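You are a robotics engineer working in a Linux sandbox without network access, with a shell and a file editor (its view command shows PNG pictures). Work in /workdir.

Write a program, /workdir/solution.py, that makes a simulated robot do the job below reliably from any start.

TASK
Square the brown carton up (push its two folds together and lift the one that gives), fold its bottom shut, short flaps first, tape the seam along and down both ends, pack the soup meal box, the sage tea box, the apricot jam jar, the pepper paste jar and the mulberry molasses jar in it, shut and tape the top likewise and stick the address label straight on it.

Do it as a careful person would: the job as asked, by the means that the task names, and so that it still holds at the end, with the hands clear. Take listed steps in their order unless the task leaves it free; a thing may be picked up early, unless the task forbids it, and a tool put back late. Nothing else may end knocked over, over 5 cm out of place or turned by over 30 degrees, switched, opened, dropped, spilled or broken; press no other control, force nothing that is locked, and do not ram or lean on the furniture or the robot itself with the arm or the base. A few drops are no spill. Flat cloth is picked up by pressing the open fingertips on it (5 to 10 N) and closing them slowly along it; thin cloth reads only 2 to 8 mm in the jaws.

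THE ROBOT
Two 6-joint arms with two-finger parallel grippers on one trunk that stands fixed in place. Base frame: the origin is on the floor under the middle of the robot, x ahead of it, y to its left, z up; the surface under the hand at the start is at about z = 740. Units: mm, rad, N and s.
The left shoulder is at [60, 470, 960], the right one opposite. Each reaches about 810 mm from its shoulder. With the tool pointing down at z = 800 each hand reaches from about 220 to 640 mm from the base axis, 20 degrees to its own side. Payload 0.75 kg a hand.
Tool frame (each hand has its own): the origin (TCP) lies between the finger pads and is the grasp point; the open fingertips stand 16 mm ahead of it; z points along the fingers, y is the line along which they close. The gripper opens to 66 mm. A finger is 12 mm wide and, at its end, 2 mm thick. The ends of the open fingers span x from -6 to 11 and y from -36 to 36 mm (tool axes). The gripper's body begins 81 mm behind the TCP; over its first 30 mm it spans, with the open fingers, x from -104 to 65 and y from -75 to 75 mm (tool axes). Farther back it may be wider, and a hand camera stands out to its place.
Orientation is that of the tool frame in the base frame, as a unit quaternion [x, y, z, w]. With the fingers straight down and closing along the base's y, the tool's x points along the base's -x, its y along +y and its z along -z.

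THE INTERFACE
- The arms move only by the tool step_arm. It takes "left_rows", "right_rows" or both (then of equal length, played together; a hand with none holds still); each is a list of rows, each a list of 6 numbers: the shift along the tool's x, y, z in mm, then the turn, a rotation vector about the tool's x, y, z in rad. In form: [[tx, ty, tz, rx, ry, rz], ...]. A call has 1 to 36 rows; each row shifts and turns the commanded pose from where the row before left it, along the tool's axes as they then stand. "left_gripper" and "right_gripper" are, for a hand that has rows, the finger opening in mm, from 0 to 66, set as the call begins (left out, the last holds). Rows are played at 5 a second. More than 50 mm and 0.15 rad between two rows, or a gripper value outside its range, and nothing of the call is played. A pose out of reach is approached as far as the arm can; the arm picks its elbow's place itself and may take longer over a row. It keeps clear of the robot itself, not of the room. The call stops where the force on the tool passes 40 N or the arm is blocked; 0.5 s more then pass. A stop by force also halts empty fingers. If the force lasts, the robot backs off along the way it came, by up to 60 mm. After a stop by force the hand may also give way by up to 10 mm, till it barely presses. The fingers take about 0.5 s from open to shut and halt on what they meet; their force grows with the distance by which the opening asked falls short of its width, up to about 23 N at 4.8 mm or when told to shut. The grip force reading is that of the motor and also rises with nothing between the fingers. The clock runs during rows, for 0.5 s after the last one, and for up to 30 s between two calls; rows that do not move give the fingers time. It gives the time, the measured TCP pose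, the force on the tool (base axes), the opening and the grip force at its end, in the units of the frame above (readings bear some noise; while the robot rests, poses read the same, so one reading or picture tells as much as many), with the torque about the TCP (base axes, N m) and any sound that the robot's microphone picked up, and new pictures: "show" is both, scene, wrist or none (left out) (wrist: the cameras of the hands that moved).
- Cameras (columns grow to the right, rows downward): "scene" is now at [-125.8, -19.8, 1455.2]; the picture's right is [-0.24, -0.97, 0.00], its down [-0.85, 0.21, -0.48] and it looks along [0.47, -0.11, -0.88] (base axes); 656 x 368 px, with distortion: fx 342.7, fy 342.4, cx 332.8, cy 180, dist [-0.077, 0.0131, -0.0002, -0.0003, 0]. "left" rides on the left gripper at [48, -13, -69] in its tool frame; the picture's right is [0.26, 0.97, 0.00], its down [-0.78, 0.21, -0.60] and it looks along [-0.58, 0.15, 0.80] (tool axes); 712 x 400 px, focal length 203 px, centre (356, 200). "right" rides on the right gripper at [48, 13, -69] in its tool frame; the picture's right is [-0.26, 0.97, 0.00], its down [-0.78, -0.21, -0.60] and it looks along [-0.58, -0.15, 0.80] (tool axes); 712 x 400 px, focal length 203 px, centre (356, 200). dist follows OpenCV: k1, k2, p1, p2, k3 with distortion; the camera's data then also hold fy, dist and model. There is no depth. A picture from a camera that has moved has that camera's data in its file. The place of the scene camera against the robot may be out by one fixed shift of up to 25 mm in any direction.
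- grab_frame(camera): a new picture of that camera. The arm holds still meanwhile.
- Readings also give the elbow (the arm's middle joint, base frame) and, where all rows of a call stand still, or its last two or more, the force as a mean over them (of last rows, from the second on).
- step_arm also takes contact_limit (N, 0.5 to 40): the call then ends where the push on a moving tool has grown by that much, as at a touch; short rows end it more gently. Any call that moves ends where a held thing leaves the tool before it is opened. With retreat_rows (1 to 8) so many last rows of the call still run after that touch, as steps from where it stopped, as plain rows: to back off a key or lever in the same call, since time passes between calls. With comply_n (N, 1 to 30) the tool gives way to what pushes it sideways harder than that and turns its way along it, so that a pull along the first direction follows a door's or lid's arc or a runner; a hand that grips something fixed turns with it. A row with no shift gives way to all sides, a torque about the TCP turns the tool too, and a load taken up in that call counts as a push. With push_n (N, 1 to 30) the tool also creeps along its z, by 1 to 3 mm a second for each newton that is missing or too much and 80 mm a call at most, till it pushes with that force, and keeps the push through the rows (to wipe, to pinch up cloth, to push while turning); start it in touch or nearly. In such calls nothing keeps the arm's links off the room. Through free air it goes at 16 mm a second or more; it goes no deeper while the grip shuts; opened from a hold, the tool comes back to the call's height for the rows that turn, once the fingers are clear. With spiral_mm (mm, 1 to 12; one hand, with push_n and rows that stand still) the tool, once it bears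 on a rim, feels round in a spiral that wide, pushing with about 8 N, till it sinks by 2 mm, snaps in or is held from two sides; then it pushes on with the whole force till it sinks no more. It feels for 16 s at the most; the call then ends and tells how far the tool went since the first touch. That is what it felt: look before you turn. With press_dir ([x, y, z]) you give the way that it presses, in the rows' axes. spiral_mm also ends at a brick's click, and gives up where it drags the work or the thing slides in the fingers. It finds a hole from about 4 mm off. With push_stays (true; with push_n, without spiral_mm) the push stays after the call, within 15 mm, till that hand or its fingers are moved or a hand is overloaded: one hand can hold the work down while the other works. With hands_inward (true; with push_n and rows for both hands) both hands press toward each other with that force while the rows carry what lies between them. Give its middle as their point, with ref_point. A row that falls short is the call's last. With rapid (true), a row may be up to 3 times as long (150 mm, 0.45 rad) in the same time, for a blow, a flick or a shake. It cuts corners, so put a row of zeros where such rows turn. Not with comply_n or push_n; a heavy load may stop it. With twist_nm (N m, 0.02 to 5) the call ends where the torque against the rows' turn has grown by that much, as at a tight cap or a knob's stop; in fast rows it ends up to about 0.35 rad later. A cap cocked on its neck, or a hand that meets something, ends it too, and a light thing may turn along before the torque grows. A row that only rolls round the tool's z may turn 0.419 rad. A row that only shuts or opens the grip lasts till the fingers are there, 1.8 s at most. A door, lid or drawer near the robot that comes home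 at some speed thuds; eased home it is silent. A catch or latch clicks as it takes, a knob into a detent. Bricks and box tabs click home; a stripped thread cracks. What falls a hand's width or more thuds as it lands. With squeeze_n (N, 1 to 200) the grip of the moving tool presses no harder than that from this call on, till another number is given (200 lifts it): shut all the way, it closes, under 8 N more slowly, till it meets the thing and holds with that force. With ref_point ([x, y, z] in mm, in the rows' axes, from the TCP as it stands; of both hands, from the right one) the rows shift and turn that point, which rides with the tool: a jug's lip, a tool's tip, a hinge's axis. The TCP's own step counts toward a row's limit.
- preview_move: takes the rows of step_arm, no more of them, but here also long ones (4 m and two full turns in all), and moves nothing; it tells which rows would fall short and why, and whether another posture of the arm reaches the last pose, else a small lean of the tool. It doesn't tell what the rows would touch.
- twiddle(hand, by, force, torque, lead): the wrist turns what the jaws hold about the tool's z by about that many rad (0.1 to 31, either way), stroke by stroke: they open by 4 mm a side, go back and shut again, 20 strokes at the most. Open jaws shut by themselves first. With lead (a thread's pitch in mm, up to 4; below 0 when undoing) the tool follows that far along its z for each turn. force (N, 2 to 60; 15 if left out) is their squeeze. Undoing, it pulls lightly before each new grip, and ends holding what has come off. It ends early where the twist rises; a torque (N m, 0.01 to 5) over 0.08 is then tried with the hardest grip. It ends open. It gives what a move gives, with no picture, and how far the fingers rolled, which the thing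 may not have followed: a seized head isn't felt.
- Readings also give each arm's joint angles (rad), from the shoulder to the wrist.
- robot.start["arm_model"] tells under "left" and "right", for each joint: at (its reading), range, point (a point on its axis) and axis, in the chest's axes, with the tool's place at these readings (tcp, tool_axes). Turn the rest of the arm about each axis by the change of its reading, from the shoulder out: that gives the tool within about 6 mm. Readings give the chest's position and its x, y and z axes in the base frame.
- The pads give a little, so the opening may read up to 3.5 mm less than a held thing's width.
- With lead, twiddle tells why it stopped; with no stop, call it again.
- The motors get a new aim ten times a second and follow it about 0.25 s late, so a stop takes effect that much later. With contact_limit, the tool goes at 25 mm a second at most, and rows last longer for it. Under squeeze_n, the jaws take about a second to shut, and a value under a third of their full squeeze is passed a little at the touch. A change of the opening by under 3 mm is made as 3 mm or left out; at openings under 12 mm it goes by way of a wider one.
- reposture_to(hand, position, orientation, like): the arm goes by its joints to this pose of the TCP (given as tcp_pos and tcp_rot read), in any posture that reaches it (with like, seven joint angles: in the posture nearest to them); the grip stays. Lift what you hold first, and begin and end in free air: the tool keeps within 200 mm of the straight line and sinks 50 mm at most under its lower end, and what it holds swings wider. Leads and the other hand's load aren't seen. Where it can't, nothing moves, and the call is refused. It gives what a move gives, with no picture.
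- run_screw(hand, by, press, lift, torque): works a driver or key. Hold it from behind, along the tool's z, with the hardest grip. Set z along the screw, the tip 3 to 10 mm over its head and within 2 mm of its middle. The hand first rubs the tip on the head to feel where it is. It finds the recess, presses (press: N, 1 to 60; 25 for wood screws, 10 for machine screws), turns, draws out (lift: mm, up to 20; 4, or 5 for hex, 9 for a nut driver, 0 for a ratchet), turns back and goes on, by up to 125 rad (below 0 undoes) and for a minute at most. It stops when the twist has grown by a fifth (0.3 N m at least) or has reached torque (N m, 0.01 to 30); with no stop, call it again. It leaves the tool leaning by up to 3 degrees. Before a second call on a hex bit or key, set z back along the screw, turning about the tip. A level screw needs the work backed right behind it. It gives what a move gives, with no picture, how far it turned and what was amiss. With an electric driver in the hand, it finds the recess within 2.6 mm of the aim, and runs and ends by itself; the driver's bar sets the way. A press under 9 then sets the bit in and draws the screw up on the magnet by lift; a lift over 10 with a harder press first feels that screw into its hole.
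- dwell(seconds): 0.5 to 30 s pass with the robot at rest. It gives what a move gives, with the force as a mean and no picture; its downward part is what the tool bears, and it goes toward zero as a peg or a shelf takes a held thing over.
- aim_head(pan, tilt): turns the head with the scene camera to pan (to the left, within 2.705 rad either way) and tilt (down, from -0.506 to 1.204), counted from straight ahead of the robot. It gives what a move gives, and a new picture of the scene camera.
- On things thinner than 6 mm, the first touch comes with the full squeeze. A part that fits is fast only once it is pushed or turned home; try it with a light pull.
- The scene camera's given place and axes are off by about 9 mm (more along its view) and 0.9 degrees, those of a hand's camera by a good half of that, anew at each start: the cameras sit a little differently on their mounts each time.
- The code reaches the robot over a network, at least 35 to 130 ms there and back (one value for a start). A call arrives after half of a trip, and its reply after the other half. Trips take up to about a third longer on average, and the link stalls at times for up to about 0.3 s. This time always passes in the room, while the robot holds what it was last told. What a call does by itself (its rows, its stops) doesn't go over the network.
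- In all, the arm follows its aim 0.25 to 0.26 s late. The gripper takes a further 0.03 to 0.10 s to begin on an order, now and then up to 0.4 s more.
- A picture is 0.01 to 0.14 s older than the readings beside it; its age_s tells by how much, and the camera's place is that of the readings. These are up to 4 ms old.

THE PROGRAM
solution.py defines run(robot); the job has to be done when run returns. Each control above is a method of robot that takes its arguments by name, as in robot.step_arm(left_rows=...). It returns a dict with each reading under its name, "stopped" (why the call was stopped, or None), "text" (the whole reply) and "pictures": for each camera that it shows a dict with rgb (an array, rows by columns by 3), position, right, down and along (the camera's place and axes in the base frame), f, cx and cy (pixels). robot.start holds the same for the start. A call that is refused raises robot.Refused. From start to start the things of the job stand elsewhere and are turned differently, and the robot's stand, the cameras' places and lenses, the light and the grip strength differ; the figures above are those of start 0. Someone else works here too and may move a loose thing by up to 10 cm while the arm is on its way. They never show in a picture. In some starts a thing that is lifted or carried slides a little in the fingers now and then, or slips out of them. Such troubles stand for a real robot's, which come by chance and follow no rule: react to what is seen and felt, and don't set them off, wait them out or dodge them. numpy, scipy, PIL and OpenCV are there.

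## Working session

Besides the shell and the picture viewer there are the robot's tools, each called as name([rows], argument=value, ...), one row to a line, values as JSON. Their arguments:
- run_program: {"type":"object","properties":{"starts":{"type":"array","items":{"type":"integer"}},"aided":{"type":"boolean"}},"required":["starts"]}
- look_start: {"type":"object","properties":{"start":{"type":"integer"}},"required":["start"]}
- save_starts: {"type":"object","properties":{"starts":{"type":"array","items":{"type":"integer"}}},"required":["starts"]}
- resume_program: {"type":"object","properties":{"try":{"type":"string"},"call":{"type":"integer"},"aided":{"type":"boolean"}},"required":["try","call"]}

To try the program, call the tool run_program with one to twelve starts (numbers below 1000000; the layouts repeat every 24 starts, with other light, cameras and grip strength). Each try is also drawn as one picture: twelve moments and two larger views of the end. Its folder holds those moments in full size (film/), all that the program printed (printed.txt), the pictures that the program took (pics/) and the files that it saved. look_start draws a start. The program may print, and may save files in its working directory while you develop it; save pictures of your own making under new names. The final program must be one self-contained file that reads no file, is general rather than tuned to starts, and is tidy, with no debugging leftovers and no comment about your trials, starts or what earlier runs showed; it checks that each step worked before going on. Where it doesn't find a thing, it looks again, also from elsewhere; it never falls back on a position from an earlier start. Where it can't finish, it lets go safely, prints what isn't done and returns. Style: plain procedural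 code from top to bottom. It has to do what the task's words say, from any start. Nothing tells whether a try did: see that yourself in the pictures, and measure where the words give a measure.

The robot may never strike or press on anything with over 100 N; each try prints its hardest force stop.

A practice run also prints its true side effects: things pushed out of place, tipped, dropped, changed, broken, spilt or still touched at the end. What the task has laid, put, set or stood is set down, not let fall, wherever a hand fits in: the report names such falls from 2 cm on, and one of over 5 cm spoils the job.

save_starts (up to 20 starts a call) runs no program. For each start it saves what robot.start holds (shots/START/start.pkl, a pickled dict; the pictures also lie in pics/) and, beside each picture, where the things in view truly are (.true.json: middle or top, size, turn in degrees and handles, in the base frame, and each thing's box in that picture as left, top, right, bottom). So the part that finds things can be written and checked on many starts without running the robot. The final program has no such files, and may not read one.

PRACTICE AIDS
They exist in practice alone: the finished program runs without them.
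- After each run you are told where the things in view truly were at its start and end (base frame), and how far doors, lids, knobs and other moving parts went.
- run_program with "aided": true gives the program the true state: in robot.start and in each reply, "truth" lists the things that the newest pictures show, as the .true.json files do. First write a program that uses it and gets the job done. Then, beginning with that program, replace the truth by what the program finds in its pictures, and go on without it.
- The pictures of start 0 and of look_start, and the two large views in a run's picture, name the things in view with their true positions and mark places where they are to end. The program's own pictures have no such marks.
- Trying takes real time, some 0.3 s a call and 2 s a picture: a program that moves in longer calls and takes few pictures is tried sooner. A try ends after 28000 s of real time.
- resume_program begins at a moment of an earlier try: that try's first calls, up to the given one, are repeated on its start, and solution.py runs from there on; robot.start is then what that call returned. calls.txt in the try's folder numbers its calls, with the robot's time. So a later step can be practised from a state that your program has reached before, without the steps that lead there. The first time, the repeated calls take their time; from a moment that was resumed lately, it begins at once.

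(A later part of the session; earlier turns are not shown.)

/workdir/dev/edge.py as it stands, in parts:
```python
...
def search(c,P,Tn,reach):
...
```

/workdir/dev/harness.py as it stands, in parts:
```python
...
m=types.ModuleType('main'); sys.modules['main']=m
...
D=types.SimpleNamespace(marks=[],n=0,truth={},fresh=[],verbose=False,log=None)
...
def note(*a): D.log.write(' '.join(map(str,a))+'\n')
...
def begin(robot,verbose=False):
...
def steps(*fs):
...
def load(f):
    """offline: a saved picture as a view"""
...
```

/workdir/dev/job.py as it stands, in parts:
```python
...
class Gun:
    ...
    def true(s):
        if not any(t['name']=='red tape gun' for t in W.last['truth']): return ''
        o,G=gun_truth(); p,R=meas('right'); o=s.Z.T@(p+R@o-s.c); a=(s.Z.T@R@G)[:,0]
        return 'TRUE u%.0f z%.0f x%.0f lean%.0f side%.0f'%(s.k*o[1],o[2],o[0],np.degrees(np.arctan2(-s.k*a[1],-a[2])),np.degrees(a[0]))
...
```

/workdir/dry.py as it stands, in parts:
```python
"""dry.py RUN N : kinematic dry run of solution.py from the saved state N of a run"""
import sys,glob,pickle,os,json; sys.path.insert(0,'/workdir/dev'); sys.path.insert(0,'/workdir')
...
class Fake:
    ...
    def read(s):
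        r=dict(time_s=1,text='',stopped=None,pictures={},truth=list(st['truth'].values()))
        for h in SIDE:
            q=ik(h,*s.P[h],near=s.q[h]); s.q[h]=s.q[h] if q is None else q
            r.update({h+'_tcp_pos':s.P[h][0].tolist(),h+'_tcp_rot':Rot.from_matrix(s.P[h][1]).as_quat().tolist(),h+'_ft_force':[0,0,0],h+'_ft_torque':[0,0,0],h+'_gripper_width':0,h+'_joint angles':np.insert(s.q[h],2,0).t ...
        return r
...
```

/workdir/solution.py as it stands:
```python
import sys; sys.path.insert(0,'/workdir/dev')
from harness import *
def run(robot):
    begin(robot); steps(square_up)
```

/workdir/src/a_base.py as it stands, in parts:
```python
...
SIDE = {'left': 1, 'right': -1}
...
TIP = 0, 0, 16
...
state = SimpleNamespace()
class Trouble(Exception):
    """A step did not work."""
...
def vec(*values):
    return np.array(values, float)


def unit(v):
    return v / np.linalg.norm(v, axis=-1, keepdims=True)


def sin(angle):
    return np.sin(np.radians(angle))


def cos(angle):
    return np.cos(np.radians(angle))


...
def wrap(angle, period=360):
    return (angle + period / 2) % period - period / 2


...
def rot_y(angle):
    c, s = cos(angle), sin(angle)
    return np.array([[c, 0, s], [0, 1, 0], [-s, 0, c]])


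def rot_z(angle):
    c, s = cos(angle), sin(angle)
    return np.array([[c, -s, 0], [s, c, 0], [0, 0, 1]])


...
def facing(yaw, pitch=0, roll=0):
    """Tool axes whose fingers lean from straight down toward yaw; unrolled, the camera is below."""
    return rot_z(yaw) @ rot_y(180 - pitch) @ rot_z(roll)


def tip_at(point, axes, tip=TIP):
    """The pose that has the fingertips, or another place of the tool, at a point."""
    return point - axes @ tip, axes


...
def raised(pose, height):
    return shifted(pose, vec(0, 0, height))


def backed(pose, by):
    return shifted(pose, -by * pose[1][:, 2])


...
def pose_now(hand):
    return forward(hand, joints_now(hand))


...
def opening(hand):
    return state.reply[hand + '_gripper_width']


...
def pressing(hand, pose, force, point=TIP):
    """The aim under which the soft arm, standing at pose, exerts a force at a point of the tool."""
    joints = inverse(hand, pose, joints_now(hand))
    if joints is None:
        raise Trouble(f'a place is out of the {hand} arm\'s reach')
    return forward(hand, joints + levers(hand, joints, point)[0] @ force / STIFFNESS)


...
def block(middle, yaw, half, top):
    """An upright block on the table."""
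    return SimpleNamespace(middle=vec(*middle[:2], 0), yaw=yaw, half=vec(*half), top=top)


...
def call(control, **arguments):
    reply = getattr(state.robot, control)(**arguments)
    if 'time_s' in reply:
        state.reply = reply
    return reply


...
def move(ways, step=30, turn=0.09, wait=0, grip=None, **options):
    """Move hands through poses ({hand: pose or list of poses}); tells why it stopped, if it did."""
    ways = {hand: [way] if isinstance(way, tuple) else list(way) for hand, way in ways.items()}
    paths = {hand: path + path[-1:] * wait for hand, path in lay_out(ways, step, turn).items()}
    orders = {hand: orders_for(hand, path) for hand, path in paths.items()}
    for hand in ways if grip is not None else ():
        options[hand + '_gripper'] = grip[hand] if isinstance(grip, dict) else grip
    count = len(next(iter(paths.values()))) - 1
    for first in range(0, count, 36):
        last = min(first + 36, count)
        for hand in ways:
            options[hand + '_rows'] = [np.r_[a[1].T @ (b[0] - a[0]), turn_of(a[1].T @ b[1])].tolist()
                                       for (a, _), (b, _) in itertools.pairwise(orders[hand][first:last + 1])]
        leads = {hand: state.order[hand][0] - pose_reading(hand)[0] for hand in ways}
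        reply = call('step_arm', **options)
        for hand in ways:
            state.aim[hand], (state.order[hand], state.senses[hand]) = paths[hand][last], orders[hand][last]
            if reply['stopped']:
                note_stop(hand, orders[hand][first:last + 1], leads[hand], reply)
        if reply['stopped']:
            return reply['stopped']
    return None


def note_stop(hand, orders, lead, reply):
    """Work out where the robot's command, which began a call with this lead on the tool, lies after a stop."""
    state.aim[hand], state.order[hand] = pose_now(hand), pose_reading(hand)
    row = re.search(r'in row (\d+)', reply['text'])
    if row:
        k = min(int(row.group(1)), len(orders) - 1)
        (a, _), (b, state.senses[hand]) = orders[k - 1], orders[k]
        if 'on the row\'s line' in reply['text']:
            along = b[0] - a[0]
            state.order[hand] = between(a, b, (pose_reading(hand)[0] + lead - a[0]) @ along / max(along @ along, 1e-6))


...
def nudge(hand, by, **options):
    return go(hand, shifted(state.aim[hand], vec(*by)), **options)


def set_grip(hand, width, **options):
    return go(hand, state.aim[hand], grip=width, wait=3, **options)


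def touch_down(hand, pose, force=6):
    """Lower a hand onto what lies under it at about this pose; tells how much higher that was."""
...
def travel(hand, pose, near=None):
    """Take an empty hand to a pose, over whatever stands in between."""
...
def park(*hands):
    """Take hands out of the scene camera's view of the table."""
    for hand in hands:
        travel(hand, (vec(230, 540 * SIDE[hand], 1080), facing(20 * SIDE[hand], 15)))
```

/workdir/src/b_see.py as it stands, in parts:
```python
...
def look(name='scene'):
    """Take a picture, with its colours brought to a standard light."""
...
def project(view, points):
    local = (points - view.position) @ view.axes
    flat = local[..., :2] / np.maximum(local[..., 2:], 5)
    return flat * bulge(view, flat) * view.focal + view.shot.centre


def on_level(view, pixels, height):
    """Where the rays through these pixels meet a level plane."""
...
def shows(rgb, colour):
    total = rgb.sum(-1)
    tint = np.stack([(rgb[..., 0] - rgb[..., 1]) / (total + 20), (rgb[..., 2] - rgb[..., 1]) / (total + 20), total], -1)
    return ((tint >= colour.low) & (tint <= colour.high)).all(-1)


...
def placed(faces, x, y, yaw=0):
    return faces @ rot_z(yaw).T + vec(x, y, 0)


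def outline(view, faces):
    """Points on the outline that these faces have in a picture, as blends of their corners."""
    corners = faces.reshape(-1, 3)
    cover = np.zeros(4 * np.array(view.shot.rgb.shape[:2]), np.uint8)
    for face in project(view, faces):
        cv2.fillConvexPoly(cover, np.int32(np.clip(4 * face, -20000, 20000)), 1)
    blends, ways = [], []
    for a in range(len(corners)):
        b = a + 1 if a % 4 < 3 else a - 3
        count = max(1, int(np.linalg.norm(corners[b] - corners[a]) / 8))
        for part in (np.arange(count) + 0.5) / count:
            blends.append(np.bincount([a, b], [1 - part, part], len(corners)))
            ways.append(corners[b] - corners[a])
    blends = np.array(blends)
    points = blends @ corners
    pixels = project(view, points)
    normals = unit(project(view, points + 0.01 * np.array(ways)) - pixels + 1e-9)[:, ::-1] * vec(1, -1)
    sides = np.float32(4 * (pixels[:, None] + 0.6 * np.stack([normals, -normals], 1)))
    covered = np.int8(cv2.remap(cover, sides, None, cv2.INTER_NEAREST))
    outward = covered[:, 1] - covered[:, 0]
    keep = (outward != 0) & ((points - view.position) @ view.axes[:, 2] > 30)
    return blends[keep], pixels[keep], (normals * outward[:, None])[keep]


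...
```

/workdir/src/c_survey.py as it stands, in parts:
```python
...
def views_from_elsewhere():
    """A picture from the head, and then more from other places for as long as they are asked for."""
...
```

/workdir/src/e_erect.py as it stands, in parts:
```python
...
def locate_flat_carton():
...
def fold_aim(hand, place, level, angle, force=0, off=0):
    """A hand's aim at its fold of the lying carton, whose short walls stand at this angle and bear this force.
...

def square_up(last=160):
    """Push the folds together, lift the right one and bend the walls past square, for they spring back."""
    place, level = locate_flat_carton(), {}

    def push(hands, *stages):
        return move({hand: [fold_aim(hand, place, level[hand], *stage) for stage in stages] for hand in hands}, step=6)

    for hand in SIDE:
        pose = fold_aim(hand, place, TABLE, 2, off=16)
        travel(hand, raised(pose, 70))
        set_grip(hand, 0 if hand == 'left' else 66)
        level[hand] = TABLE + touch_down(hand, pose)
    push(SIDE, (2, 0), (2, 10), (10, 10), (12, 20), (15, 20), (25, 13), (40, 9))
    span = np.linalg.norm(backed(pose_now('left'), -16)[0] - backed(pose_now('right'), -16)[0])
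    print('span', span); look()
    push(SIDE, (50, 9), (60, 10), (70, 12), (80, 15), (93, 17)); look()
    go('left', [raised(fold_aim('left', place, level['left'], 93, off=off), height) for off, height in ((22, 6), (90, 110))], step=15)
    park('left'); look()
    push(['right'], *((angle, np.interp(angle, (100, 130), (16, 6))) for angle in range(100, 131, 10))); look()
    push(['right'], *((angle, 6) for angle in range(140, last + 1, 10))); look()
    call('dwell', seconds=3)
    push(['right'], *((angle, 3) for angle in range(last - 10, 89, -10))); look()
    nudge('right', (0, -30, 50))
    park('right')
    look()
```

View /workdir/tmp/m.png

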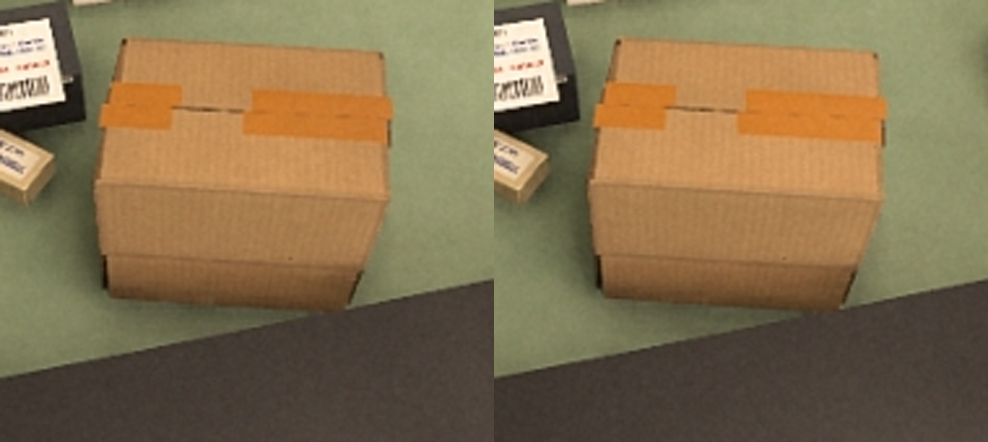

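```bash
cd /workdir; python3 - <<'E'
import json,glob
for s in range(12):
    T={}
    for f in glob.glob(f'shots/{s}/**/*.true.json',recursive=True):
        d=json.load(open(f)); d=d if isinstance(d,list) else d.get('things',d)
        for t in d: T[t['name']]=t
    g=lambda n:([int(v) for v in T[n]['centre'][:2]],int(T[n]['yaw'])) if n in T else None
    print(s,g('red tape gun'),g('address label'),g('label feeder'),g('brown carton'))
E
python3 - <<'E'
s=open('/workdir/src/b_see.py').read()
s=s.replace('''def outline(view, faces):
    """Points on the outline that these faces have in a picture, as blends of their corners."""
    corners = faces.reshape(-1, 3)
    cover = np.zeros(4 * np.array(view.shot.rgb.shape[:2]), np.uint8)
    for face in project(view, faces):
        cv2.fillConvexPoly(cover, np.int32(np.clip(4 * face, -20000, 20000)), 1)
''','''def silhouette(view, faces, scale=1):
    cover = np.zeros(scale * np.array(view.shot.rgb.shape[:2]), np.uint8)
    for face in project(view, faces):
        cv2.fillConvexPoly(cover, np.int32(np.clip(scale * face, -20000, 20000)), 1)
    return cover


def outline(view, faces):
    """Points on the outline that these faces have in a picture, as blends of their corners."""
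    corners, cover = faces.reshape(-1, 3), silhouette(view, faces, 4)
''')
open('/workdir/src/b_see.py','w').write(s)
E
```

```text
0 None ([520, -15], -90) ([546, -15], -90) ([395, -225], -90)
1 None ([520, 85], -90) None ([395, -125], -90)
2 None ([646, 110], -62) ([669, 122], -62) ([462, -178], -61)
3 None ([595, 72], -61) ([617, 85], -61) None
4 None ([520, 62], -112) ([544, 53], -112) ([344, -171], -62)
5 None ([595, 32], -95) ([621, 30], -95) ([517, -196], -84)
6 None ([614, 46], -69) None ([434, -204], -111)
7 None ([530, -17], -97) None ([405, -257], -93)
8 None ([551, 75], -78) None ([360, -129], -84)
9 None ([570, 135], -90) ([596, 135], -90) ([445, -75], -90)
10 None ([603, 50], -117) None ([380, -197], -94)
11 None ([541, 67], -92) None ([320, -176], -88)
```

```bash
cd /workdir; python3 - <<'E'
s=open('src/e_erect.py').read()
i=s.index('def square_up')
s=s[:i]+'''def square_up(last=138):
    """Push the folds together, lift the right one and bend the walls past square, for they spring back."""
    place, level = locate_flat_carton(), {}

    def push(hands, *stages):
        return move({hand: [fold_aim(hand, place, level[hand], *stage) for stage in stages] for hand in hands}, step=6)

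    for hand in SIDE:
        pose = fold_aim(hand, place, TABLE, 2, off=16)
        travel(hand, raised(pose, 70))
        set_grip(hand, 0 if hand == 'left' else 66)
        level[hand] = TABLE + touch_down(hand, pose)
    push(SIDE, (2, 0), (2, 10), (10, 10), (12, 20), (15, 20), (25, 13), (40, 9))
    span = np.linalg.norm(backed(pose_now('left'), -16)[0] - backed(pose_now('right'), -16)[0])
    push(SIDE, (50, 9), (60, 10), (70, 12), (80, 15), (93, 17))
    go('left', [raised(fold_aim('left', place, level['left'], 93, off=off), height) for off, height in ((22, 6), (90, 110))], step=15)
    park('left')
    push(['right'], (100, 16), (110, 13), (120, 10), (130, 8), (last, 8))
    call('dwell', seconds=4); look()
    push(['right'], *((angle, 3) for angle in (130, 120, 110, 100)))
    nudge('right', (0, -20, 50))
    park('right')
    del state.things['flat carton']
    state.carton = place - 55 * rot_z(place[2])[:, 1]
    print('span', span, locate_carton(LYING, lying=True))


def stand_up(rim, y):
    """Take the lying carton by its upper near flap and stand it on its far end, with that flap's hinge at rim."""
    place = state.carton
    start = placed(vec(-50.5, 0, TABLE + 155), *place)
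    end = vec(max(345, state.table_front + 92) + 77, y, rim)

    def holding(hinge, yaw, pitch, back=35):
        return backed((hinge, rot_z(yaw) @ rot_y(pitch) @ facing(10, 90, -90)), back)

    travel('right', raised(holding(start, place[2], 25, 130), 60))
    set_grip('right', 66)
    go('right', [raised(holding(start, place[2], 25, back), -12) for back in (120, 35)], step=15)
    go('right', holding(start, place[2], 25), step=4, wait=3, grip=0); look()
    if opening('right') < 1:
        raise Trouble('the flap was missed')
    state.load['right'] = 1, (0, 0, 90)
    go('right', [holding(start + vec(20, 0, 40), place[2], 35), holding(vec(end[0] - 70, y, 970), 0, 55),
                 holding(vec(end[0] - 25, y, max(960, rim + 75)), 0, 80), holding(end + vec(0, 0, 50), 0, 96)], step=15); look()
    go('right', [holding(end + vec(0, 0, 20), 0, 96), holding(end + vec(0, 0, -2), 0, 92)], step=6); look()
    state.load['right'] = NO_LOAD
    set_grip('right', 66)
    nudge('right', (0, 0, 90))
    state.carton = vec(end[0] - 77, y, 0)
    note_carton(rim + 77)
    park('right')
'''
open('src/e_erect.py','w').write(s)
open('src/d_carton.py','w').write('''

# ---------------------------------------------------------------- seeing the open carton

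BOTTOM_RIM, TOP_RIM = TABLE + 177, TABLE + 101  # the long flaps' hinges when that end is up
OPEN, SHUT = vec(0, 0, 0, 0), vec(90, 90, 90, 90)  # angles of the near, left, far and right flap
LYING = None


def carton_faces(rim, upper, lower, skew):
    """The standing carton with these flap angles at its ends or, with no rim, the carton on its side."""
    ring = np.array([(x * cos(skew), y + x * sin(skew), 0) for x, y in ((-78, -113), (-78, 113), (78, 113), (78, -113))])
    faces = []
    for k, (a, b) in enumerate(zip(ring, np.roll(ring, -1, 0))):
        along, hinge = unit(b - a), vec(0, 0, 47 if k % 2 else 50.5)
        faces.append((a - hinge, b - hinge, b + hinge, a + hinge))
        for sign, angle in ((1, upper[k]), (-1, lower[k])):
            flap = 77 * (sin(angle) * np.cross(along, vec(0, 0, 1)) + vec(0, 0, sign * cos(angle)))
            c, d = a + 4 * along + sign * hinge, b - 4 * along + sign * hinge
            faces.append((c, d, d + flap, c + flap))
    if rim is LYING:
        return np.array(faces) @ rot_y(-90).T + vec(0, 78 * sin(skew), TABLE + 78.5 * cos(skew))
    return np.array(faces) + vec(0, 0, rim - 50.5)


def match_carton(view, faces, guess):
    """Roughly where near guess these faces best cover cardboard and leave the table free."""
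    rgb = view.shot.rgb
    worth = np.float32(shows(rgb, CARD) | shows(rgb, TAPE)) - np.float32(shows(rgb, GREEN))
    middle, best = vec(*guess[:2], faces[..., 2].mean()), (-np.inf, guess)
    for turn in range(-30, 31, 10):
        cover = np.float32(silhouette(view, placed(faces, *guess[:2], guess[2] + turn)))
        score = cv2.matchTemplate(np.pad(worth, 70), cover, cv2.TM_CCORR) / np.sqrt(cover.sum()) - 0.05 * abs(turn)
        shift = vec(*np.unravel_index(score.argmax(), score.shape))[::-1] - 70
        if score.max() > best[0]:
            best = score.max(), vec(*on_level(view, project(view, middle) + shift, middle[2])[:2], guess[2] + turn)
    return best[1]


def note_carton(top, spread=0):
    state.things['carton'] = block(state.carton, state.carton[2], (80 + spread, 115 + spread), top)


def locate_carton(rim, upper=OPEN, lower=None, loose=3, lying=False):
    """Measure the carton's place; tells its skew and the angles of its upper flaps, which may be loose degrees off."""
    lower = (SHUT if rim == TOP_RIM else OPEN) if lower is None else lower
    for view in views_from_elsewhere():
        guess = match_carton(view, carton_faces(rim, upper, lower, 0), state.carton)
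        figures, share = fit(lambda f: [(view, placed(carton_faces(rim, f[4:], lower, f[3]), *f[:3]), CARD)],
                             (*guess, 0, *upper), (15, 15, 8, 15 if rim is LYING else 3, *[loose] * 4), (16, 9, 5, 3))
        if share > 0.5:
            state.carton = figures[:3]
            faces = carton_faces(rim, figures[4:], lower, figures[3]).reshape(-1, 3)
            low, high = faces.min(0), faces.max(0)
            state.things['carton'] = block(placed((low + high) / 2, *state.carton), figures[2], (high - low)[:2] / 2, high[2])
            return figures[3], figures[4:]
    raise Trouble('the carton is not as it should be')
''')
s=open('src/e_erect.py').read().replace("LYING, lying=True","LYING"); open('src/e_erect.py','w').write(s)
s=open('src/d_carton.py').read().replace(", lying=False",""); open('src/d_carton.py','w').write(s)
open('dev/harness.py','a').write('''
def cerr():
    """the noted carton place against the truth"""
    F={t['name'][13:]:t for t in D.fresh if t['name'].startswith('brown carton ')}
    if 'inside' in F and D.truth['brown carton'] in D.fresh:
        t=D.truth['brown carton']; c=vec(*(F['inside']['top'] if t['tilt']>45 else t['centre']))
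        return 'cerr %s'%np.round([*(state.carton[:2]-c[:2]),wrap(state.carton[2]-t['yaw']-90,180)],1)
    return 'cerr ?'
_locate=m.locate_carton
def _loc(*a,**k):
    r=_locate(*a,**k); note('      carton',state.carton.round(),'skew %.0f'%r[0],r[1].round(),cerr()); return r
m.locate_carton=locate_carton=_loc
''')
open('solution.py','w').write('''import sys; sys.path.insert(0,'/workdir/dev')
from harness import *
def run(robot):
    begin(robot); steps(square_up,(stand_up,BOTTOM_RIM,-170),(locate_carton,BOTTOM_RIM))
''')
E
```

```text
(no output)
```

resume_program(try="079_start0", call=175, aided=true)

```text
start 0: the program ran to its end; ended at 346 s after 38 calls; force stops 0; side effects: none; picture: runs/088_start0/film.png
truly, at the start (base frame, mm): brown carton middle [395.0, -225.0, 742.0], turned -90.0 degrees; soup meal box middle [424.0, 32.0, 754.0], turned -46.0 degrees; brown carton inside top [350.0, -225.0, 818.0], turned -90.0 degrees; sage tea box middle [385.0, 181.0, 753.0], turned 118.0 degrees; apricot jam jar middle [268.0, 204.0, 770.0], turned 156.0 degrees; pepper paste jar middle [531.0, 94.0, 770.0], turned 77.0 degrees; mulberry molasses jar middle [290.0, 120.0, 770.0], turned -90.0 degrees; address label middle [520.0, -15.0, 815.0], turned -90.0 degrees; brown carton left bottom flap middle [310.0, -190.0, 748.0], turned to 0.0 degrees (shut 90.0, open 0.0); brown carton left wall middle [395.0, -190.0, 748.0], turned to 2.0 degrees (shut 90.0, open 0.0); brown carton front bottom flap middle [306.0, -225.0, 742.0], turned to 0.0 degrees (shut 90.0, open 0.0); brown carton left top flap middle [480.0, -190.0, 748.0], turned to 0.0 degrees (shut 90.0, open 0.0); brown carton front top flap middle [484.0, -225.0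, 742.0], turned to 0.0 degrees (shut 90.0, open 0.0); label feeder middle [546.0, -15.0, 777.0], turned -90.0 degrees; brown carton back bottom flap middle [306.0, -375.0, 751.0], turned to 0.0 degrees (shut 90.0, open 0.0); brown carton back wall middle [395.0, -375.0, 751.0], turned to 178.0 degrees (shut 90.0, open 0.0)
truly, at the end (base frame, mm): brown carton middle [268.0, -171.0, 866.0], turned -90.0 degrees; soup meal box middle [440.0, 211.0, 754.0], turned 60.0 degrees; brown carton inside top [345.0, -172.0, 911.0], turned -90.0 degrees; sage tea box middle [537.0, 342.0, 753.0], turned 90.0 degrees; apricot jam jar middle [396.0, 345.0, 770.0], turned 126.0 degrees; pepper paste jar middle [335.0, 252.0, 770.0], turned 122.0 degrees; mulberry molasses jar middle [277.0, 343.0, 770.0], turned -30.0 degrees; address label middle [520.0, -15.0, 815.0], turned -90.0 degrees; brown carton right bottom flap middle [344.0, -286.0, 951.0], turned to -0.0 degrees (shut 90.0, open 0.0); brown carton right wall middle [344.0, -286.0, 866.0], turned to 88.4 degrees (shut 90.0, open 0.0); red tape gun middle [414.0, -606.0, 769.0], turned 10.0 degrees; brown carton front bottom flap middle [268.0, -171.0, 955.0], turned to 0.1 degrees (shut 90.0, open 0.0); brown carton right top flap middle [344.0, -286.0, 782.0], turned to -0.0 degrees (shut 90.0, open 0.0); brown carton back bottom flap middle [423.0, -177.0, 955.0], turned to -2.6 degrees (shut 90.0, open 0.0)
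truly, parts that move: brown carton left bottom flap turns from 90 (shut) to 0 (open) degrees: 0 at the start, 0 to 0 on the way, 0 at the end; brown carton left wall turns from 90 (shut) to 0 (open) degrees: 2 at the start, 2 to 135.1 on the way, 88.4 at the end; brown carton front bottom flap turns from 90 (shut) to 0 (open) degrees: 0 at the start, 0 to 0.1 on the way, 0.1 at the end; brown carton left top flap turns from 90 (shut) to 0 (open) degrees: 0 at the start, 0 to 0 on the way, 0 at the end; brown carton front top flap turns from 90 (shut) to 0 (open) degrees: 0 at the start, 0 to 2 on the way, 2 at the end; brown carton back bottom flap turns from 90 (shut) to 0 (open) degrees: 0 at the start, -16.9 to 0 on the way, -2.6 at the end; brown carton back wall turns from 90 (shut) to 0 (open) degrees: 178 at the start, 45 to 178 on the way, 91.6 at the end; brown carton back top flap turns from 90 (shut) to 0 (open) degrees: 0 at the start, 0 to 0 on the way, 0 at the end
span 354.5125109987133 (np.float64(-0.5980365457713406), array([ 1. , -0.5,  0. , -1.8]))
square_up 200 | stand_up 212 | _loc 213
```

```bash
cd /workdir; ./lg 088 | grep -v touch_down
```

```text
#176 look bW178
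#190 push l[322 -123 754] F[-4 16 4] w0 r[321 -482 850] F[0 -5 -2] w66 lag [15 10 -1] [2 -8 1]
#191 push l[321 -134 752] F[6 -8 -7] w0 r[320 -370 908] F[-6 -3 17] w66 lag [2 3 0] [6 4 12]
#192 square_up l[325 -44 867] F[4 -6 -4] w0 lag [-1 1 4]
#194 push r[326 -277 868] F[-9 -12 28] w65 lag [5 -2 15]
#195 square_up => C[331, -270, 742] y-92 t0 bW45 rW135
#197 push r[319 -350 907] F[4 2 0] w66 lag [-2 2 2]
#198 nudge r[319 -370 955] F[-1 0 -3] w66 lag [-2 1 0]
 carton [334. -266. -1.] skew -1 [1. -0. 0. -2.] cerr ?
== square_up: call 200
#203 stand_up r[253 -271 898] F[-1 -4 2] w66 lag [1 -1 1]
#204 stand_up r[253 -272 910] F[1 -1 -3] w3 lag [1 -2 0] => C[326, -264, 744] y-94 t2 bB-16 bW92 fT2 lW88
#206 stand_up r[426 -177 1001] F[-7 -4 -3] w2 lag [0 -1 0] => C[268, -168, 916] y-91 t89 bB-6 bW91 lW88 rW88
#208 stand_up r[424 -178 953] F[8 4 1] w2 lag [1 -2 3] => C[268, -169, 869] y-91 t90 bB-2 bW91 lW88 rW88
#211 nudge r[424 -178 1039] F[1 0 -3] w66 lag [1 -2 -1]
== stand_up: call 212 => C[268, -171, 866] y-90 t90 bB-2 rW88
 carton [347. -173. 0.] skew -1 [-0. 1. -4. -2.] cerr [1.9 -1.1 0. ]
== _loc: call 213
```

```bash
cd /workdir; cat > src/f_close.py <<'E'


# ---------------------------------------------------------------- folding the flaps

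SHORT_FLAPS = {'left': (1, -90, 60), 'right': (3, 90, 60)}  # each hand's flap, and its yaw and pitch at it
LONG_FLAPS = {'left': (0, -50, 48), 'right': (2, 130, 48)}


def flap_aim(hand, rim, attitude, angle, radius, off=6, force=0):
    """A hand's aim with its fingertips off a flap's outer face, this far from the hinge, pushing inward."""
    side, yaw, pitch = attitude
    outward, up = rot_z(state.carton[2] + 180 - 90 * side)[:, 0], vec(0, 0, 1)
    hinge = vec(*state.carton[:2], rim) + (112 * outward - 3.5 * up if side % 2 else 77 * outward)
    normal = cos(angle) * outward + sin(angle) * up
    point = hinge + radius * (cos(angle) * up - sin(angle) * outward) + off * normal
    return pressing(hand, tip_at(point, facing(state.carton[2] + yaw, pitch)), -force * normal)


def fold_pair(rim, flaps, angles, last, width):
    """Fold two opposite flaps together, so that the light carton stays where it is."""
    def both(*stages):
        move({hand: [flap_aim(hand, rim, flaps[hand], angles[flaps[hand][0]] * (1 - part) + last * part, *rest)
                     for part, *rest in stages] for hand in SIDE}, step=9)

    for hand in SIDE:
        travel(hand, raised(flap_aim(hand, rim, flaps[hand], angles[flaps[hand][0]], 60, 45), 50))
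        set_grip(hand, width)
    both((0, 60, 45), (0, 60, 8)); look()
    both(*((part, 60 - 12 * part, 6, 5) for part in np.linspace(0, 0.5, 5))); look()
    both(*((part, 60 - 12 * part, 6, 5) for part in np.linspace(0.6, 1, 5))); look()
    move({hand: [flap_aim(hand, rim, flaps[hand], *stage) for stage in ((75, 50), (50, 54), (30, 60, 30))] for hand in SIDE}, step=12)
    move({hand: raised(state.aim[hand], 50) for hand in SIDE})


def fold_shut(rim):
    """Fold the short flaps and then the long ones, which spring back half way."""
    _, angles = locate_carton(rim, loose=10)
    fold_pair(rim, SHORT_FLAPS, angles, 100, 66); look()
    fold_pair(rim, LONG_FLAPS, angles, 92, 0)
    park('left', 'right')
    locate_carton(rim, vec(52, 90, 52, 90), loose=10)
E
cat > solution.py <<'E'
import sys; sys.path.insert(0,'/workdir/dev')
from harness import *
def run(robot):
    begin(robot); steps((fold_shut,BOTTOM_RIM))
E
```

```text
(no output)
```

resume_program(try="088_start0", call=212, aided=true)

```text
start 0: the program ran to its end; ended at 392 s after 30 calls; force stops 1, the hardest at 40 N; side effects: none; picture: runs/089_start0/film.png
truly, at the start (base frame, mm): brown carton middle [395.0, -225.0, 742.0], turned -90.0 degrees; soup meal box middle [424.0, 32.0, 754.0], turned -46.0 degrees; brown carton inside top [350.0, -225.0, 818.0], turned -90.0 degrees; sage tea box middle [385.0, 181.0, 753.0], turned 118.0 degrees; apricot jam jar middle [268.0, 204.0, 770.0], turned 156.0 degrees; pepper paste jar middle [531.0, 94.0, 770.0], turned 77.0 degrees; mulberry molasses jar middle [290.0, 120.0, 770.0], turned -90.0 degrees; address label middle [520.0, -15.0, 815.0], turned -90.0 degrees; brown carton left bottom flap middle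 [310.0, -190.0, 748.0], turned to 0.0 degrees (shut 90.0, open 0.0); brown carton left wall middle [395.0, -190.0, 748.0], turned to 2.0 degrees (shut 90.0, open 0.0); brown carton front bottom flap middle [306.0, -225.0, 742.0], turned to 0.0 degrees (shut 90.0, open 0.0); brown carton left top flap middle [480.0, -190.0, 748.0], turned to 0.0 degrees (shut 90.0, open 0.0); brown carton front top flap middle [484.0, -225.0, 742.0], turned to 0.0 degrees (shut 90.0, open 0.0); label feeder middle [546.0, -15.0, 777.0], turned -90.0 degrees; brown carton back bottom flap middle [306.0, -375.0, 751.0], turned to 0.0 degrees (shut 90.0, open 0.0); brown carton back wall middle [395.0, -375.0, 751.0], turned to 178.0 degrees (shut 90.0, open 0.0)
truly, at the end (base frame, mm): brown carton middle [289.0, -191.0, 866.0], turned -84.0 degrees; soup meal box middle [440.0, 211.0, 754.0], turned 60.0 degrees; brown carton inside top [366.0, -184.0, 911.0], turned -84.0 degrees; sage tea box middle [537.0, 342.0, 753.0], turned 90.0 degrees; apricot jam jar middle [396.0, 345.0, 770.0], turned 126.0 degrees; pepper paste jar middle [335.0, 252.0, 770.0], turned 122.0 degrees; mulberry molasses jar middle [277.0, 343.0, 770.0], turned -30.0 degrees; address label middle [520.0, -15.0, 815.0], turned -90.0 degrees; brown carton right bottom flap middle [375.0, -267.0, 936.0], turned to 53.0 degrees (shut 90.0, open 0.0); brown carton right wall middle [377.0, -297.0, 866.0], turned to 88.3 degrees (shut 90.0, open 0.0); brown carton front bottom flap middle [290.0, -191.0, 955.0], turned to 1.1 degrees (shut 90.0, open 0.0); red tape gun middle [414.0, -606.0, 769.0], turned 10.0 degrees; brown carton right top flap middle [377.0, -297.0, 782.0], turned to -0.0 degrees (shut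 90.0, open 0.0); brown carton back bottom flap middle [443.0, -180.0, 955.0], turned to 0.0 degrees (shut 90.0, open 0.0)
truly, parts that move: brown carton left bottom flap turns from 90 (shut) to 0 (open) degrees: 0 at the start, 0 to 109.5 on the way, 55.6 at the end; brown carton left wall turns from 90 (shut) to 0 (open) degrees: 2 at the start, 2 to 135.1 on the way, 88.3 at the end; brown carton front bottom flap turns from 90 (shut) to 0 (open) degrees: 0 at the start, 0 to 4.4 on the way, 1.1 at the end; brown carton left top flap turns from 90 (shut) to 0 (open) degrees: 0 at the start, 0 to 0 on the way, 0 at the end; brown carton front top flap turns from 90 (shut) to 0 (open) degrees: 0 at the start, 0 to 8.1 on the way, 1.3 at the end; brown carton back bottom flap turns from 90 (shut) to 0 (open) degrees: 0 at the start, -16.9 to 4.6 on the way, 0 at the end; brown carton back wall turns from 90 (shut) to 0 (open) degrees: 178 at the start, 45 to 178 on the way, 91.7 at the end; brown carton back top flap turns from 90 (shut) to 0 (open) degrees: 0 at the start, -4.7 to 0 on the way, -0 at the end
#237 fold_pair.both l[ 238 -187  955] F[-1  3  0] w0 r[ 411 -191  976] F[ 1 -1 -4] w0 STOP stopped in row 6 (right hand): the force on the tool passed its limit 
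fold_shut 243
```

```bash
cd /workdir; ./lg 089 | grep -v touch_down; head -3 runs/089*/calls.txt; tail -2 runs/088*/calls.txt
```

```text
#214 look C[268, -171, 866] y-90 t90 bB-2 rW88
 carton [347. -173. -0.] skew -1 [-1. 0. -4. -1.] cerr [1.8 -1.2 -0. ]
#219 both l[348 -39 980] F[-5 7 0] w66 r[347 -307 982] F[4 -1 -2] w66 lag [1 1 -2] [0 1 1] => C[268, -171, 866] y-90 t90 bB-2 bW91 lW88 rW88
#221 both l[347 -83 959] F[-4 10 6] w66 r[347 -262 964] F[2 -2 7] w66 lag [7 4 7] [4 -2 6] => C[266, -175, 866] y-89 t90 bB-2 bW91 lB48 lW88 rB48
#223 both l[345 -94 917] F[0 -2 8] w66 r[345 -251 918] F[1 2 5] w66 lag [-1 -3 12] [0 2 4] => C[266, -175, 866] y-89 t90 bB-2 bW91 fT2 lB109 lW88 rB106
#225 fold_pair l[345 -50 987] F[6 -6 -2] w66 r[346 -295 987] F[0 0 -4] w66 lag [-2 1 -2] [-1 0 -1]
#226 fold_pair l[346 -52 1036] F[-2 0 -3] w66 r[346 -295 1038] F[0 1 -3] w66 lag [-1 0 -2] [-1 0 0] => C[266, -175, 866] y-89 t90 bB-2 bW91 fT2 lB56 lW88 rB53
#233 both l[254 -163 987] F[-3 12 -1] w0 r[443 -181 986] F[10 4 -1] w0 lag [1 1 -1] [-1 1 -1] => C[266, -175, 866] y-89 t90 bB-2 bW91 fT2 lB56 lW88 rB53
#235 both l[246 -180 974] F[-15 9 6] w0 r[412 -189 986] F[23 5 15] w0 lag [-67 -25 15] [20 -8 21] => C[252, -185, 866] y-89 t90 bB4 bT-4 bW90 fB4 fT8 lB56 lW90 rB53
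#237 both l[238 -187 955] F[-1 3 0] w0 r[411 -191 976] F[1 -1 -4] w0 STOP 6 (right hand): the force on the tool passed its limit lag [0 0 0] [0 0 0] => C[251, -185, 866] y-90 t88 bB3 bW90 fB
#239 fold_pair l[258 -167 1016] F[0 -5 -3] w0 r[432 -185 1013] F[-6 -4 -2] w0 lag [-9 -3 21] [5 -3 19]
#240 fold_pair l[264 -164 1069] F[-3 10 -3] w0 r[429 -185 1066] F[0 0 -3] w0 lag [-3 1 25] [1 -3 21]
 carton [368. -185. 6.] skew -1 [61. 90. 78. 90.] cerr [1.8 -0.7 0.1]
== fold_shut: call 243
1 2.3 s reposture_to
2 4.5 s reposture_to
3 5.7 s aim_head
212 345.4 s reposture_to
213 345.5 s grab_frame
```

```bash
cd /workdir; cat > src/f_close.py <<'E'


# ---------------------------------------------------------------- folding the flaps

NEAR, LEFT, FAR, RIGHT = range(4)


def flap_aim(hand, rim, side, angle, radius, axes, off=6, force=0, shift=(0, 0, 0), tip=TIP):
    """A hand's aim with a fingertip off a flap's outer face, this far from the hinge, pushing inward."""
    frame, outward, up = rot_z(state.carton[2]), rot_z(180 - 90 * side)[:, 0], vec(0, 0, 1)
    hinge = rim * up + (112 * outward - 3.5 * up if side in (LEFT, RIGHT) else 77 * outward)
    normal = cos(angle) * outward + sin(angle) * up
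    point = hinge + radius * (cos(angle) * up - sin(angle) * outward) + off * normal + shift
    return pressing(hand, tip_at(placed(point, *state.carton), frame @ axes, tip), -force * frame @ normal, tip)


def fold_short_flaps(rim, angles):
    """Fold both short flaps with one finger each, and roll the other fingers over the near flap to pin them."""
    def aim(hand, part, off=6, force=0, x=-36, roll=0, width=66):
        side, s = LEFT if hand == 'left' else RIGHT, SIDE[hand]
        return flap_aim(hand, rim, side, angles[side] + part * (95 - angles[side]), 58 - 18 * part,
                        facing(-90 * s, 60 + roll / 12, -s * roll), off, force, (x, 0, 0), (0, s * width / 2, 16))

    def both(*stages, **options):
        move({hand: [aim(hand, *stage) for stage in stages] for hand in SIDE}, **options)

    for hand in SIDE:
        travel(hand, raised(aim(hand, 0, 45), 40))
        set_grip(hand, 66)
    both((0, 45), (0, 8), *((part, 6, 5) for part in np.linspace(0.15, 1, 7)), step=9); look()
    both((1, 4, 7, -36, 45), (1, 3, 7, -30, 70), (1, 2, 7, -20, 90)); look()
    both((1, 2, 7, -20, 90, 40), step=3, wait=3, grip=40); look()
    both((1, 2, 2, -20, 90, 66), step=3, wait=1, grip=66); look()
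    move({hand: [backed(state.aim[hand], 75), raised(backed(state.aim[hand], 100), 50)] for hand in SIDE}, step=12); look()


def fold_long_flaps(rim, angles, last):
    """Fold both long flaps together, so that the light carton stays where it is."""
    def aim(hand, part, off=6, force=0):
        side, yaw = (NEAR, -50) if hand == 'left' else (FAR, 130)
        angle = angles[side] + part * (last - angles[side])
        return flap_aim(hand, rim, side, angle, np.interp(angle, (30, 90), (60, 48)), facing(yaw, 48), off, force)

    def both(*stages, **options):
        move({hand: [aim(hand, *stage) for stage in stages] for hand in SIDE}, **options)

    for hand in SIDE:
        travel(hand, raised(aim(hand, 0, 40), 50))
        set_grip(hand, 0)
    both((0, 40), (0, 8), step=12); look()
    both(*((part, 6, 6) for part in np.linspace(0.1, 0.5, 4)), step=9); look()
    both(*((part, 6, 6) for part in np.linspace(0.6, 1, 4)), step=9); look()
    both((0.75,), (0.5,), (0.3, 25), step=12)
    move({hand: raised(state.aim[hand], 50) for hand in SIDE})


def fold_shut(rim):
    """Fold the short flaps and then the long ones, which spring back half way."""
    _, angles = locate_carton(rim, loose=10)
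    fold_short_flaps(rim, angles)
    park('left', 'right')
    locate_carton(rim, vec(30, 88, 0, 88))
    fold_long_flaps(rim, vec(30, 88, 0, 88), 92)
    park('left', 'right')
    locate_carton(rim, vec(52, 90, 52, 90))
E
python3 - <<'E'
s=open('/workdir/src/a_base.py').read()
old=s[s.index("        if reply['stopped']:\n            return reply['stopped']"):s.index("def note_stop")]
s=s.replace(old,'''        if reply['stopped']:
            if 'left the tool' not in reply['stopped'] or any(state.load[hand][0] for hand in ways):
                return reply['stopped']
            # A flap has slipped from between empty fingers: go on with the rest of the way.
            done = min(count, first + int(re.search(r'in row (\\d+)', reply['text']).group(1)) + 1)
            return move({hand: path[done:] for hand, path in paths.items()}, step * 1.01, turn * 1.01)
    return None


''')
open('/workdir/src/a_base.py','w').write(s)
E
```

```text
(no output)
```

resume_program(try="088_start0", call=212, aided=true)

```text
start 0: the program ran to its end; ended at 402 s after 33 calls; force stops 1, the hardest at 41 N; side effects: none; picture: runs/090_start0/film.png
truly, at the start (base frame, mm): brown carton middle [395.0, -225.0, 742.0], turned -90.0 degrees; soup meal box middle [424.0, 32.0, 754.0], turned -46.0 degrees; brown carton inside top [350.0, -225.0, 818.0], turned -90.0 degrees; sage tea box middle [385.0, 181.0, 753.0], turned 118.0 degrees; apricot jam jar middle [268.0, 204.0, 770.0], turned 156.0 degrees; pepper paste jar middle [531.0, 94.0, 770.0], turned 77.0 degrees; mulberry molasses jar middle [290.0, 120.0, 770.0], turned -90.0 degrees; address label middle [520.0, -15.0, 815.0], turned -90.0 degrees; brown carton left bottom flap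 middle [310.0, -190.0, 748.0], turned to 0.0 degrees (shut 90.0, open 0.0); brown carton left wall middle [395.0, -190.0, 748.0], turned to 2.0 degrees (shut 90.0, open 0.0); brown carton front bottom flap middle [306.0, -225.0, 742.0], turned to 0.0 degrees (shut 90.0, open 0.0); brown carton left top flap middle [480.0, -190.0, 748.0], turned to 0.0 degrees (shut 90.0, open 0.0); brown carton front top flap middle [484.0, -225.0, 742.0], turned to 0.0 degrees (shut 90.0, open 0.0); label feeder middle [546.0, -15.0, 777.0], turned -90.0 degrees; brown carton back bottom flap middle [306.0, -375.0, 751.0], turned to 0.0 degrees (shut 90.0, open 0.0); brown carton back wall middle [395.0, -375.0, 751.0], turned to 178.0 degrees (shut 90.0, open 0.0)
truly, at the end (base frame, mm): brown carton middle [293.0, -149.0, 866.0], turned -107.0 degrees; soup meal box middle [440.0, 211.0, 754.0], turned 60.0 degrees; sage tea box middle [537.0, 342.0, 753.0], turned 90.0 degrees; apricot jam jar middle [396.0, 345.0, 770.0], turned 126.0 degrees; pepper paste jar middle [335.0, 252.0, 770.0], turned 122.0 degrees; mulberry molasses jar middle [277.0, 343.0, 770.0], turned -30.0 degrees; address label middle [520.0, -15.0, 815.0], turned -90.0 degrees; brown carton right wall middle [335.0, -278.0, 866.0], turned to 89.9 degrees (shut 90.0, open 0.0); brown carton right bottom flap middle [345.0, -243.0, 923.0], turned to 75.8 degrees (shut 90.0, open 0.0); red tape gun middle [414.0, -606.0, 769.0], turned 10.0 degrees; brown carton right top flap middle [334.0, -278.0, 782.0], turned to -0.0 degrees (shut 90.0, open 0.0); brown carton front bottom flap middle [300.0, -151.0, 955.0], turned to 11.2 degrees (shut 90.0, open 0.0); brown carton back bottom flap middle [440.0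, -193.0, 955.0], turned to -0.3 degrees (shut 90.0, open 0.0)
truly, parts that move: brown carton left bottom flap turns from 90 (shut) to 0 (open) degrees: 0 at the start, 0 to 107.6 on the way, 76 at the end; brown carton left wall turns from 90 (shut) to 0 (open) degrees: 2 at the start, 2 to 89.9 on the way, 89.9 at the end; brown carton front bottom flap turns from 90 (shut) to 0 (open) degrees: 0 at the start, 0 to 14.6 on the way, 11.2 at the end; brown carton left top flap turns from 90 (shut) to 0 (open) degrees: 0 at the start, 0 to 0 on the way, 0 at the end; brown carton front top flap turns from 90 (shut) to 0 (open) degrees: 0 at the start, 0 to 12.2 on the way, 1.3 at the end; brown carton back bottom flap turns from 90 (shut) to 0 (open) degrees: 0 at the start, -2.6 to 10.3 on the way, -0.3 at the end; brown carton back wall turns from 90 (shut) to 0 (open) degrees: 178 at the start, 90.1 to 178 on the way, 90.1 at the end; brown carton right bottom flap turns from 90 (shut) to 0 (open) degrees: -0 at the start, -0 to 104 on the way, 75.8 at the end
#240 fold_long_flaps.both l[ 249 -184  962] F[-1  4  2] w0 r[ 404 -191  986] F[-1  0  0] w0 STOP stopped in row 6 (right hand): the force on the tool passed its limit 
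fold_shut 246
```

```bash
cd /workdir; sed -i 's/| cut -c1/| sed "s\/ [blr]W[0-9]*\/\/g" | cut -c1/' lg; ./lg 090 | grep -v touch_down
```

```text
#214 look C[268, -171, 866] y-90 t90 bB-2
 carton [347. -173. -0.] skew -1 [-1. 1. -4. -1.] cerr [1.8 -1.3 -0. ]
#219 both l[280 -86 920] F[1 -3 7] w66 r[276 -258 922] F[3 2 6] w66 lag [3 -2 9] [1 2 3] => C[266, -173, 866] y-90 t90 bB-2 fT2 lB107 rB104
#221 both l[331 -98 952] F[-4 8 13] w63 r[331 -249 953] F[-1 -2 13] w63 lag [5 -3 23] [8 1 12] => C[261, -173, 866] y-90 t90 bB-2 fB14 fT5 lB89 rB89
#223 both l[332 -95 941] F[6 -10 12] w37 r[327 -251 941] F[-2 0 17] w37 lag [6 -6 24] [3 3 12] => C[262, -174, 866] y-90 t90 bB-2 fB14 fT4 lB88 rB89
#225 both l[331 -97 954] F[-1 5 1] w66 r[328 -246 955] F[0 -1 2] w65 lag [4 1 11] [3 2 8] => C[263, -174, 866] y-90 t90 bB-2 fB14 fT2 lB88 rB88
#227 fold_short_flaps l[326 -5 1031] F[-1 0 -4] w66 r[326 -339 1036] F[0 1 -4] w66 lag [-1 1 -1] [0 1 0] => C[261, -173, 866] y-90 t90 bB-2 fB14 lB82 rB74
 carton [340. -175. -0.] skew -1 [22. 88. -4. 88.] cerr [2.2 -1.1 -0.1]
#236 both l[273 -170 986] F[-5 12 0] w0 r[435 -185 988] F[12 3 -1] w0 lag [-6 -4 2] [2 -1 0] => C[269, -177, 866] y-89 t90 fB14 lB82 rB74
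#238 both l[249 -183 962] F[-11 1 12] w0 r[404 -191 986] F[22 4 14] w0 lag [-64 -26 19] [23 -9 21] => C[249, -184, 865] y-89 t89 bB8 bT-3 fB13 fT12 lB80 rB75
#240 both l[249 -184 962] F[-1 4 2] w0 r[404 -191 986] F[-1 0 0] w0 STOP 6 (right hand): the force on the tool passed its limit lag [0 0 0] [0 0 0] => C[251, -186, 865] y-89 t89 bB10 fB11 fT
#242 both l[262 -173 993] F[-2 0 -4] w0 r[423 -188 1001] F[-7 -2 -1] w0 lag [-20 -7 10] [4 -4 8]
#243 fold_long_flaps l[262 -172 1043] F[-2 0 -5] w0 r[423 -188 1051] F[3 1 -4] w0 lag [-19 -6 9] [4 -3 9]
 carton [368. -171. -16.] skew -0 [51. 90. 57. 90.] cerr [2.1 0.4 0.9]
== fold_shut: call 246
```

```bash
cd /workdir; python3 - <<'E'
import cv2,numpy as np,glob
fs=[glob.glob('runs/090*/im/%ss.png'%n)[0] for n in (220,222,224,228)]
ims=[cv2.imread(f)[70:250,220:480] for f in fs]
ims=[cv2.resize(i,None,fx=1.9,fy=1.9,interpolation=cv2.INTER_CUBIC) for i in ims]
cv2.imwrite('tmp/m.png',np.vstack([np.hstack(ims[:2]),np.hstack(ims[2:])]))
E
```

```text
(no output)
```

View /workdir/tmp/m.png

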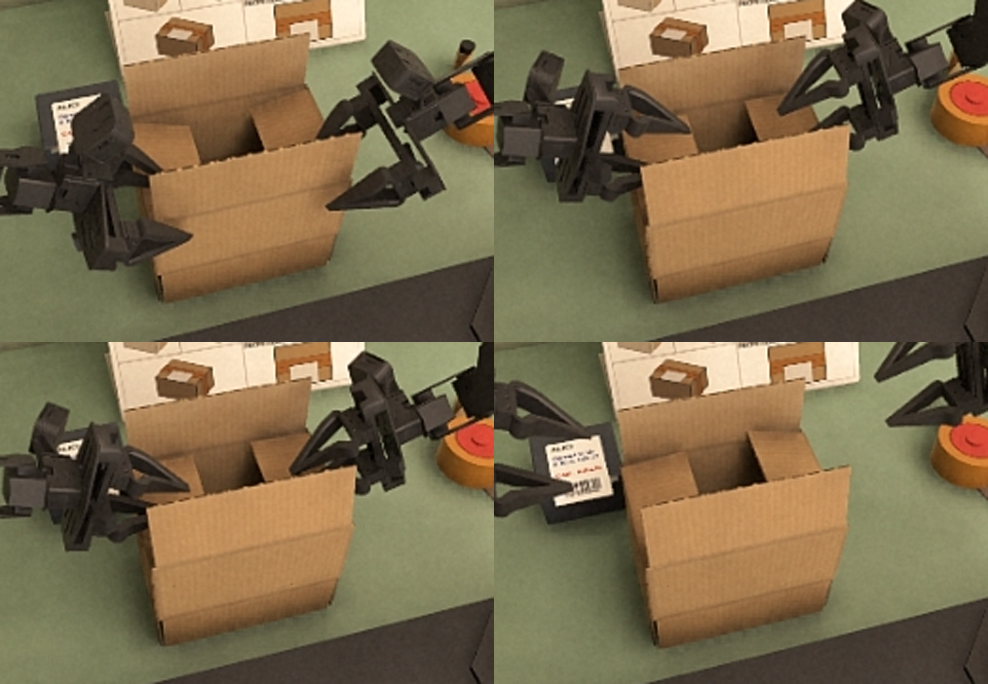

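```bash
cd /workdir; python3 - <<'E'
s=open('/workdir/src/f_close.py').read()
s=s.replace("x=-36, roll=0, width=66","x=-46, roll=0, width=52").replace("58 - 18 * part","58 - 22 * part").replace("set_grip(hand, 66)","set_grip(hand, 52)")
i=s.index("    both((1, 4, 7, -36, 45)"); j=s.index("    move({hand: [backed(state.aim[hand], 75)")
s=s[:i]+'''    both((1, 5, 5, -46, 45), (1, 5, 4, -42, 70), (1, 5, 4, -38, 90)); look()
    for x, width in ((-32, 34), (-27, 16)):
        both((1, 5, 4, x, 90, width), step=4, wait=1, grip=width); look()
    both((1, 8, 0, -27, 90, 56), step=8, wait=1, grip=56); look()
'''+s[j:]
open('/workdir/src/f_close.py','w').write(s)
E
```

```text
(no output)
```

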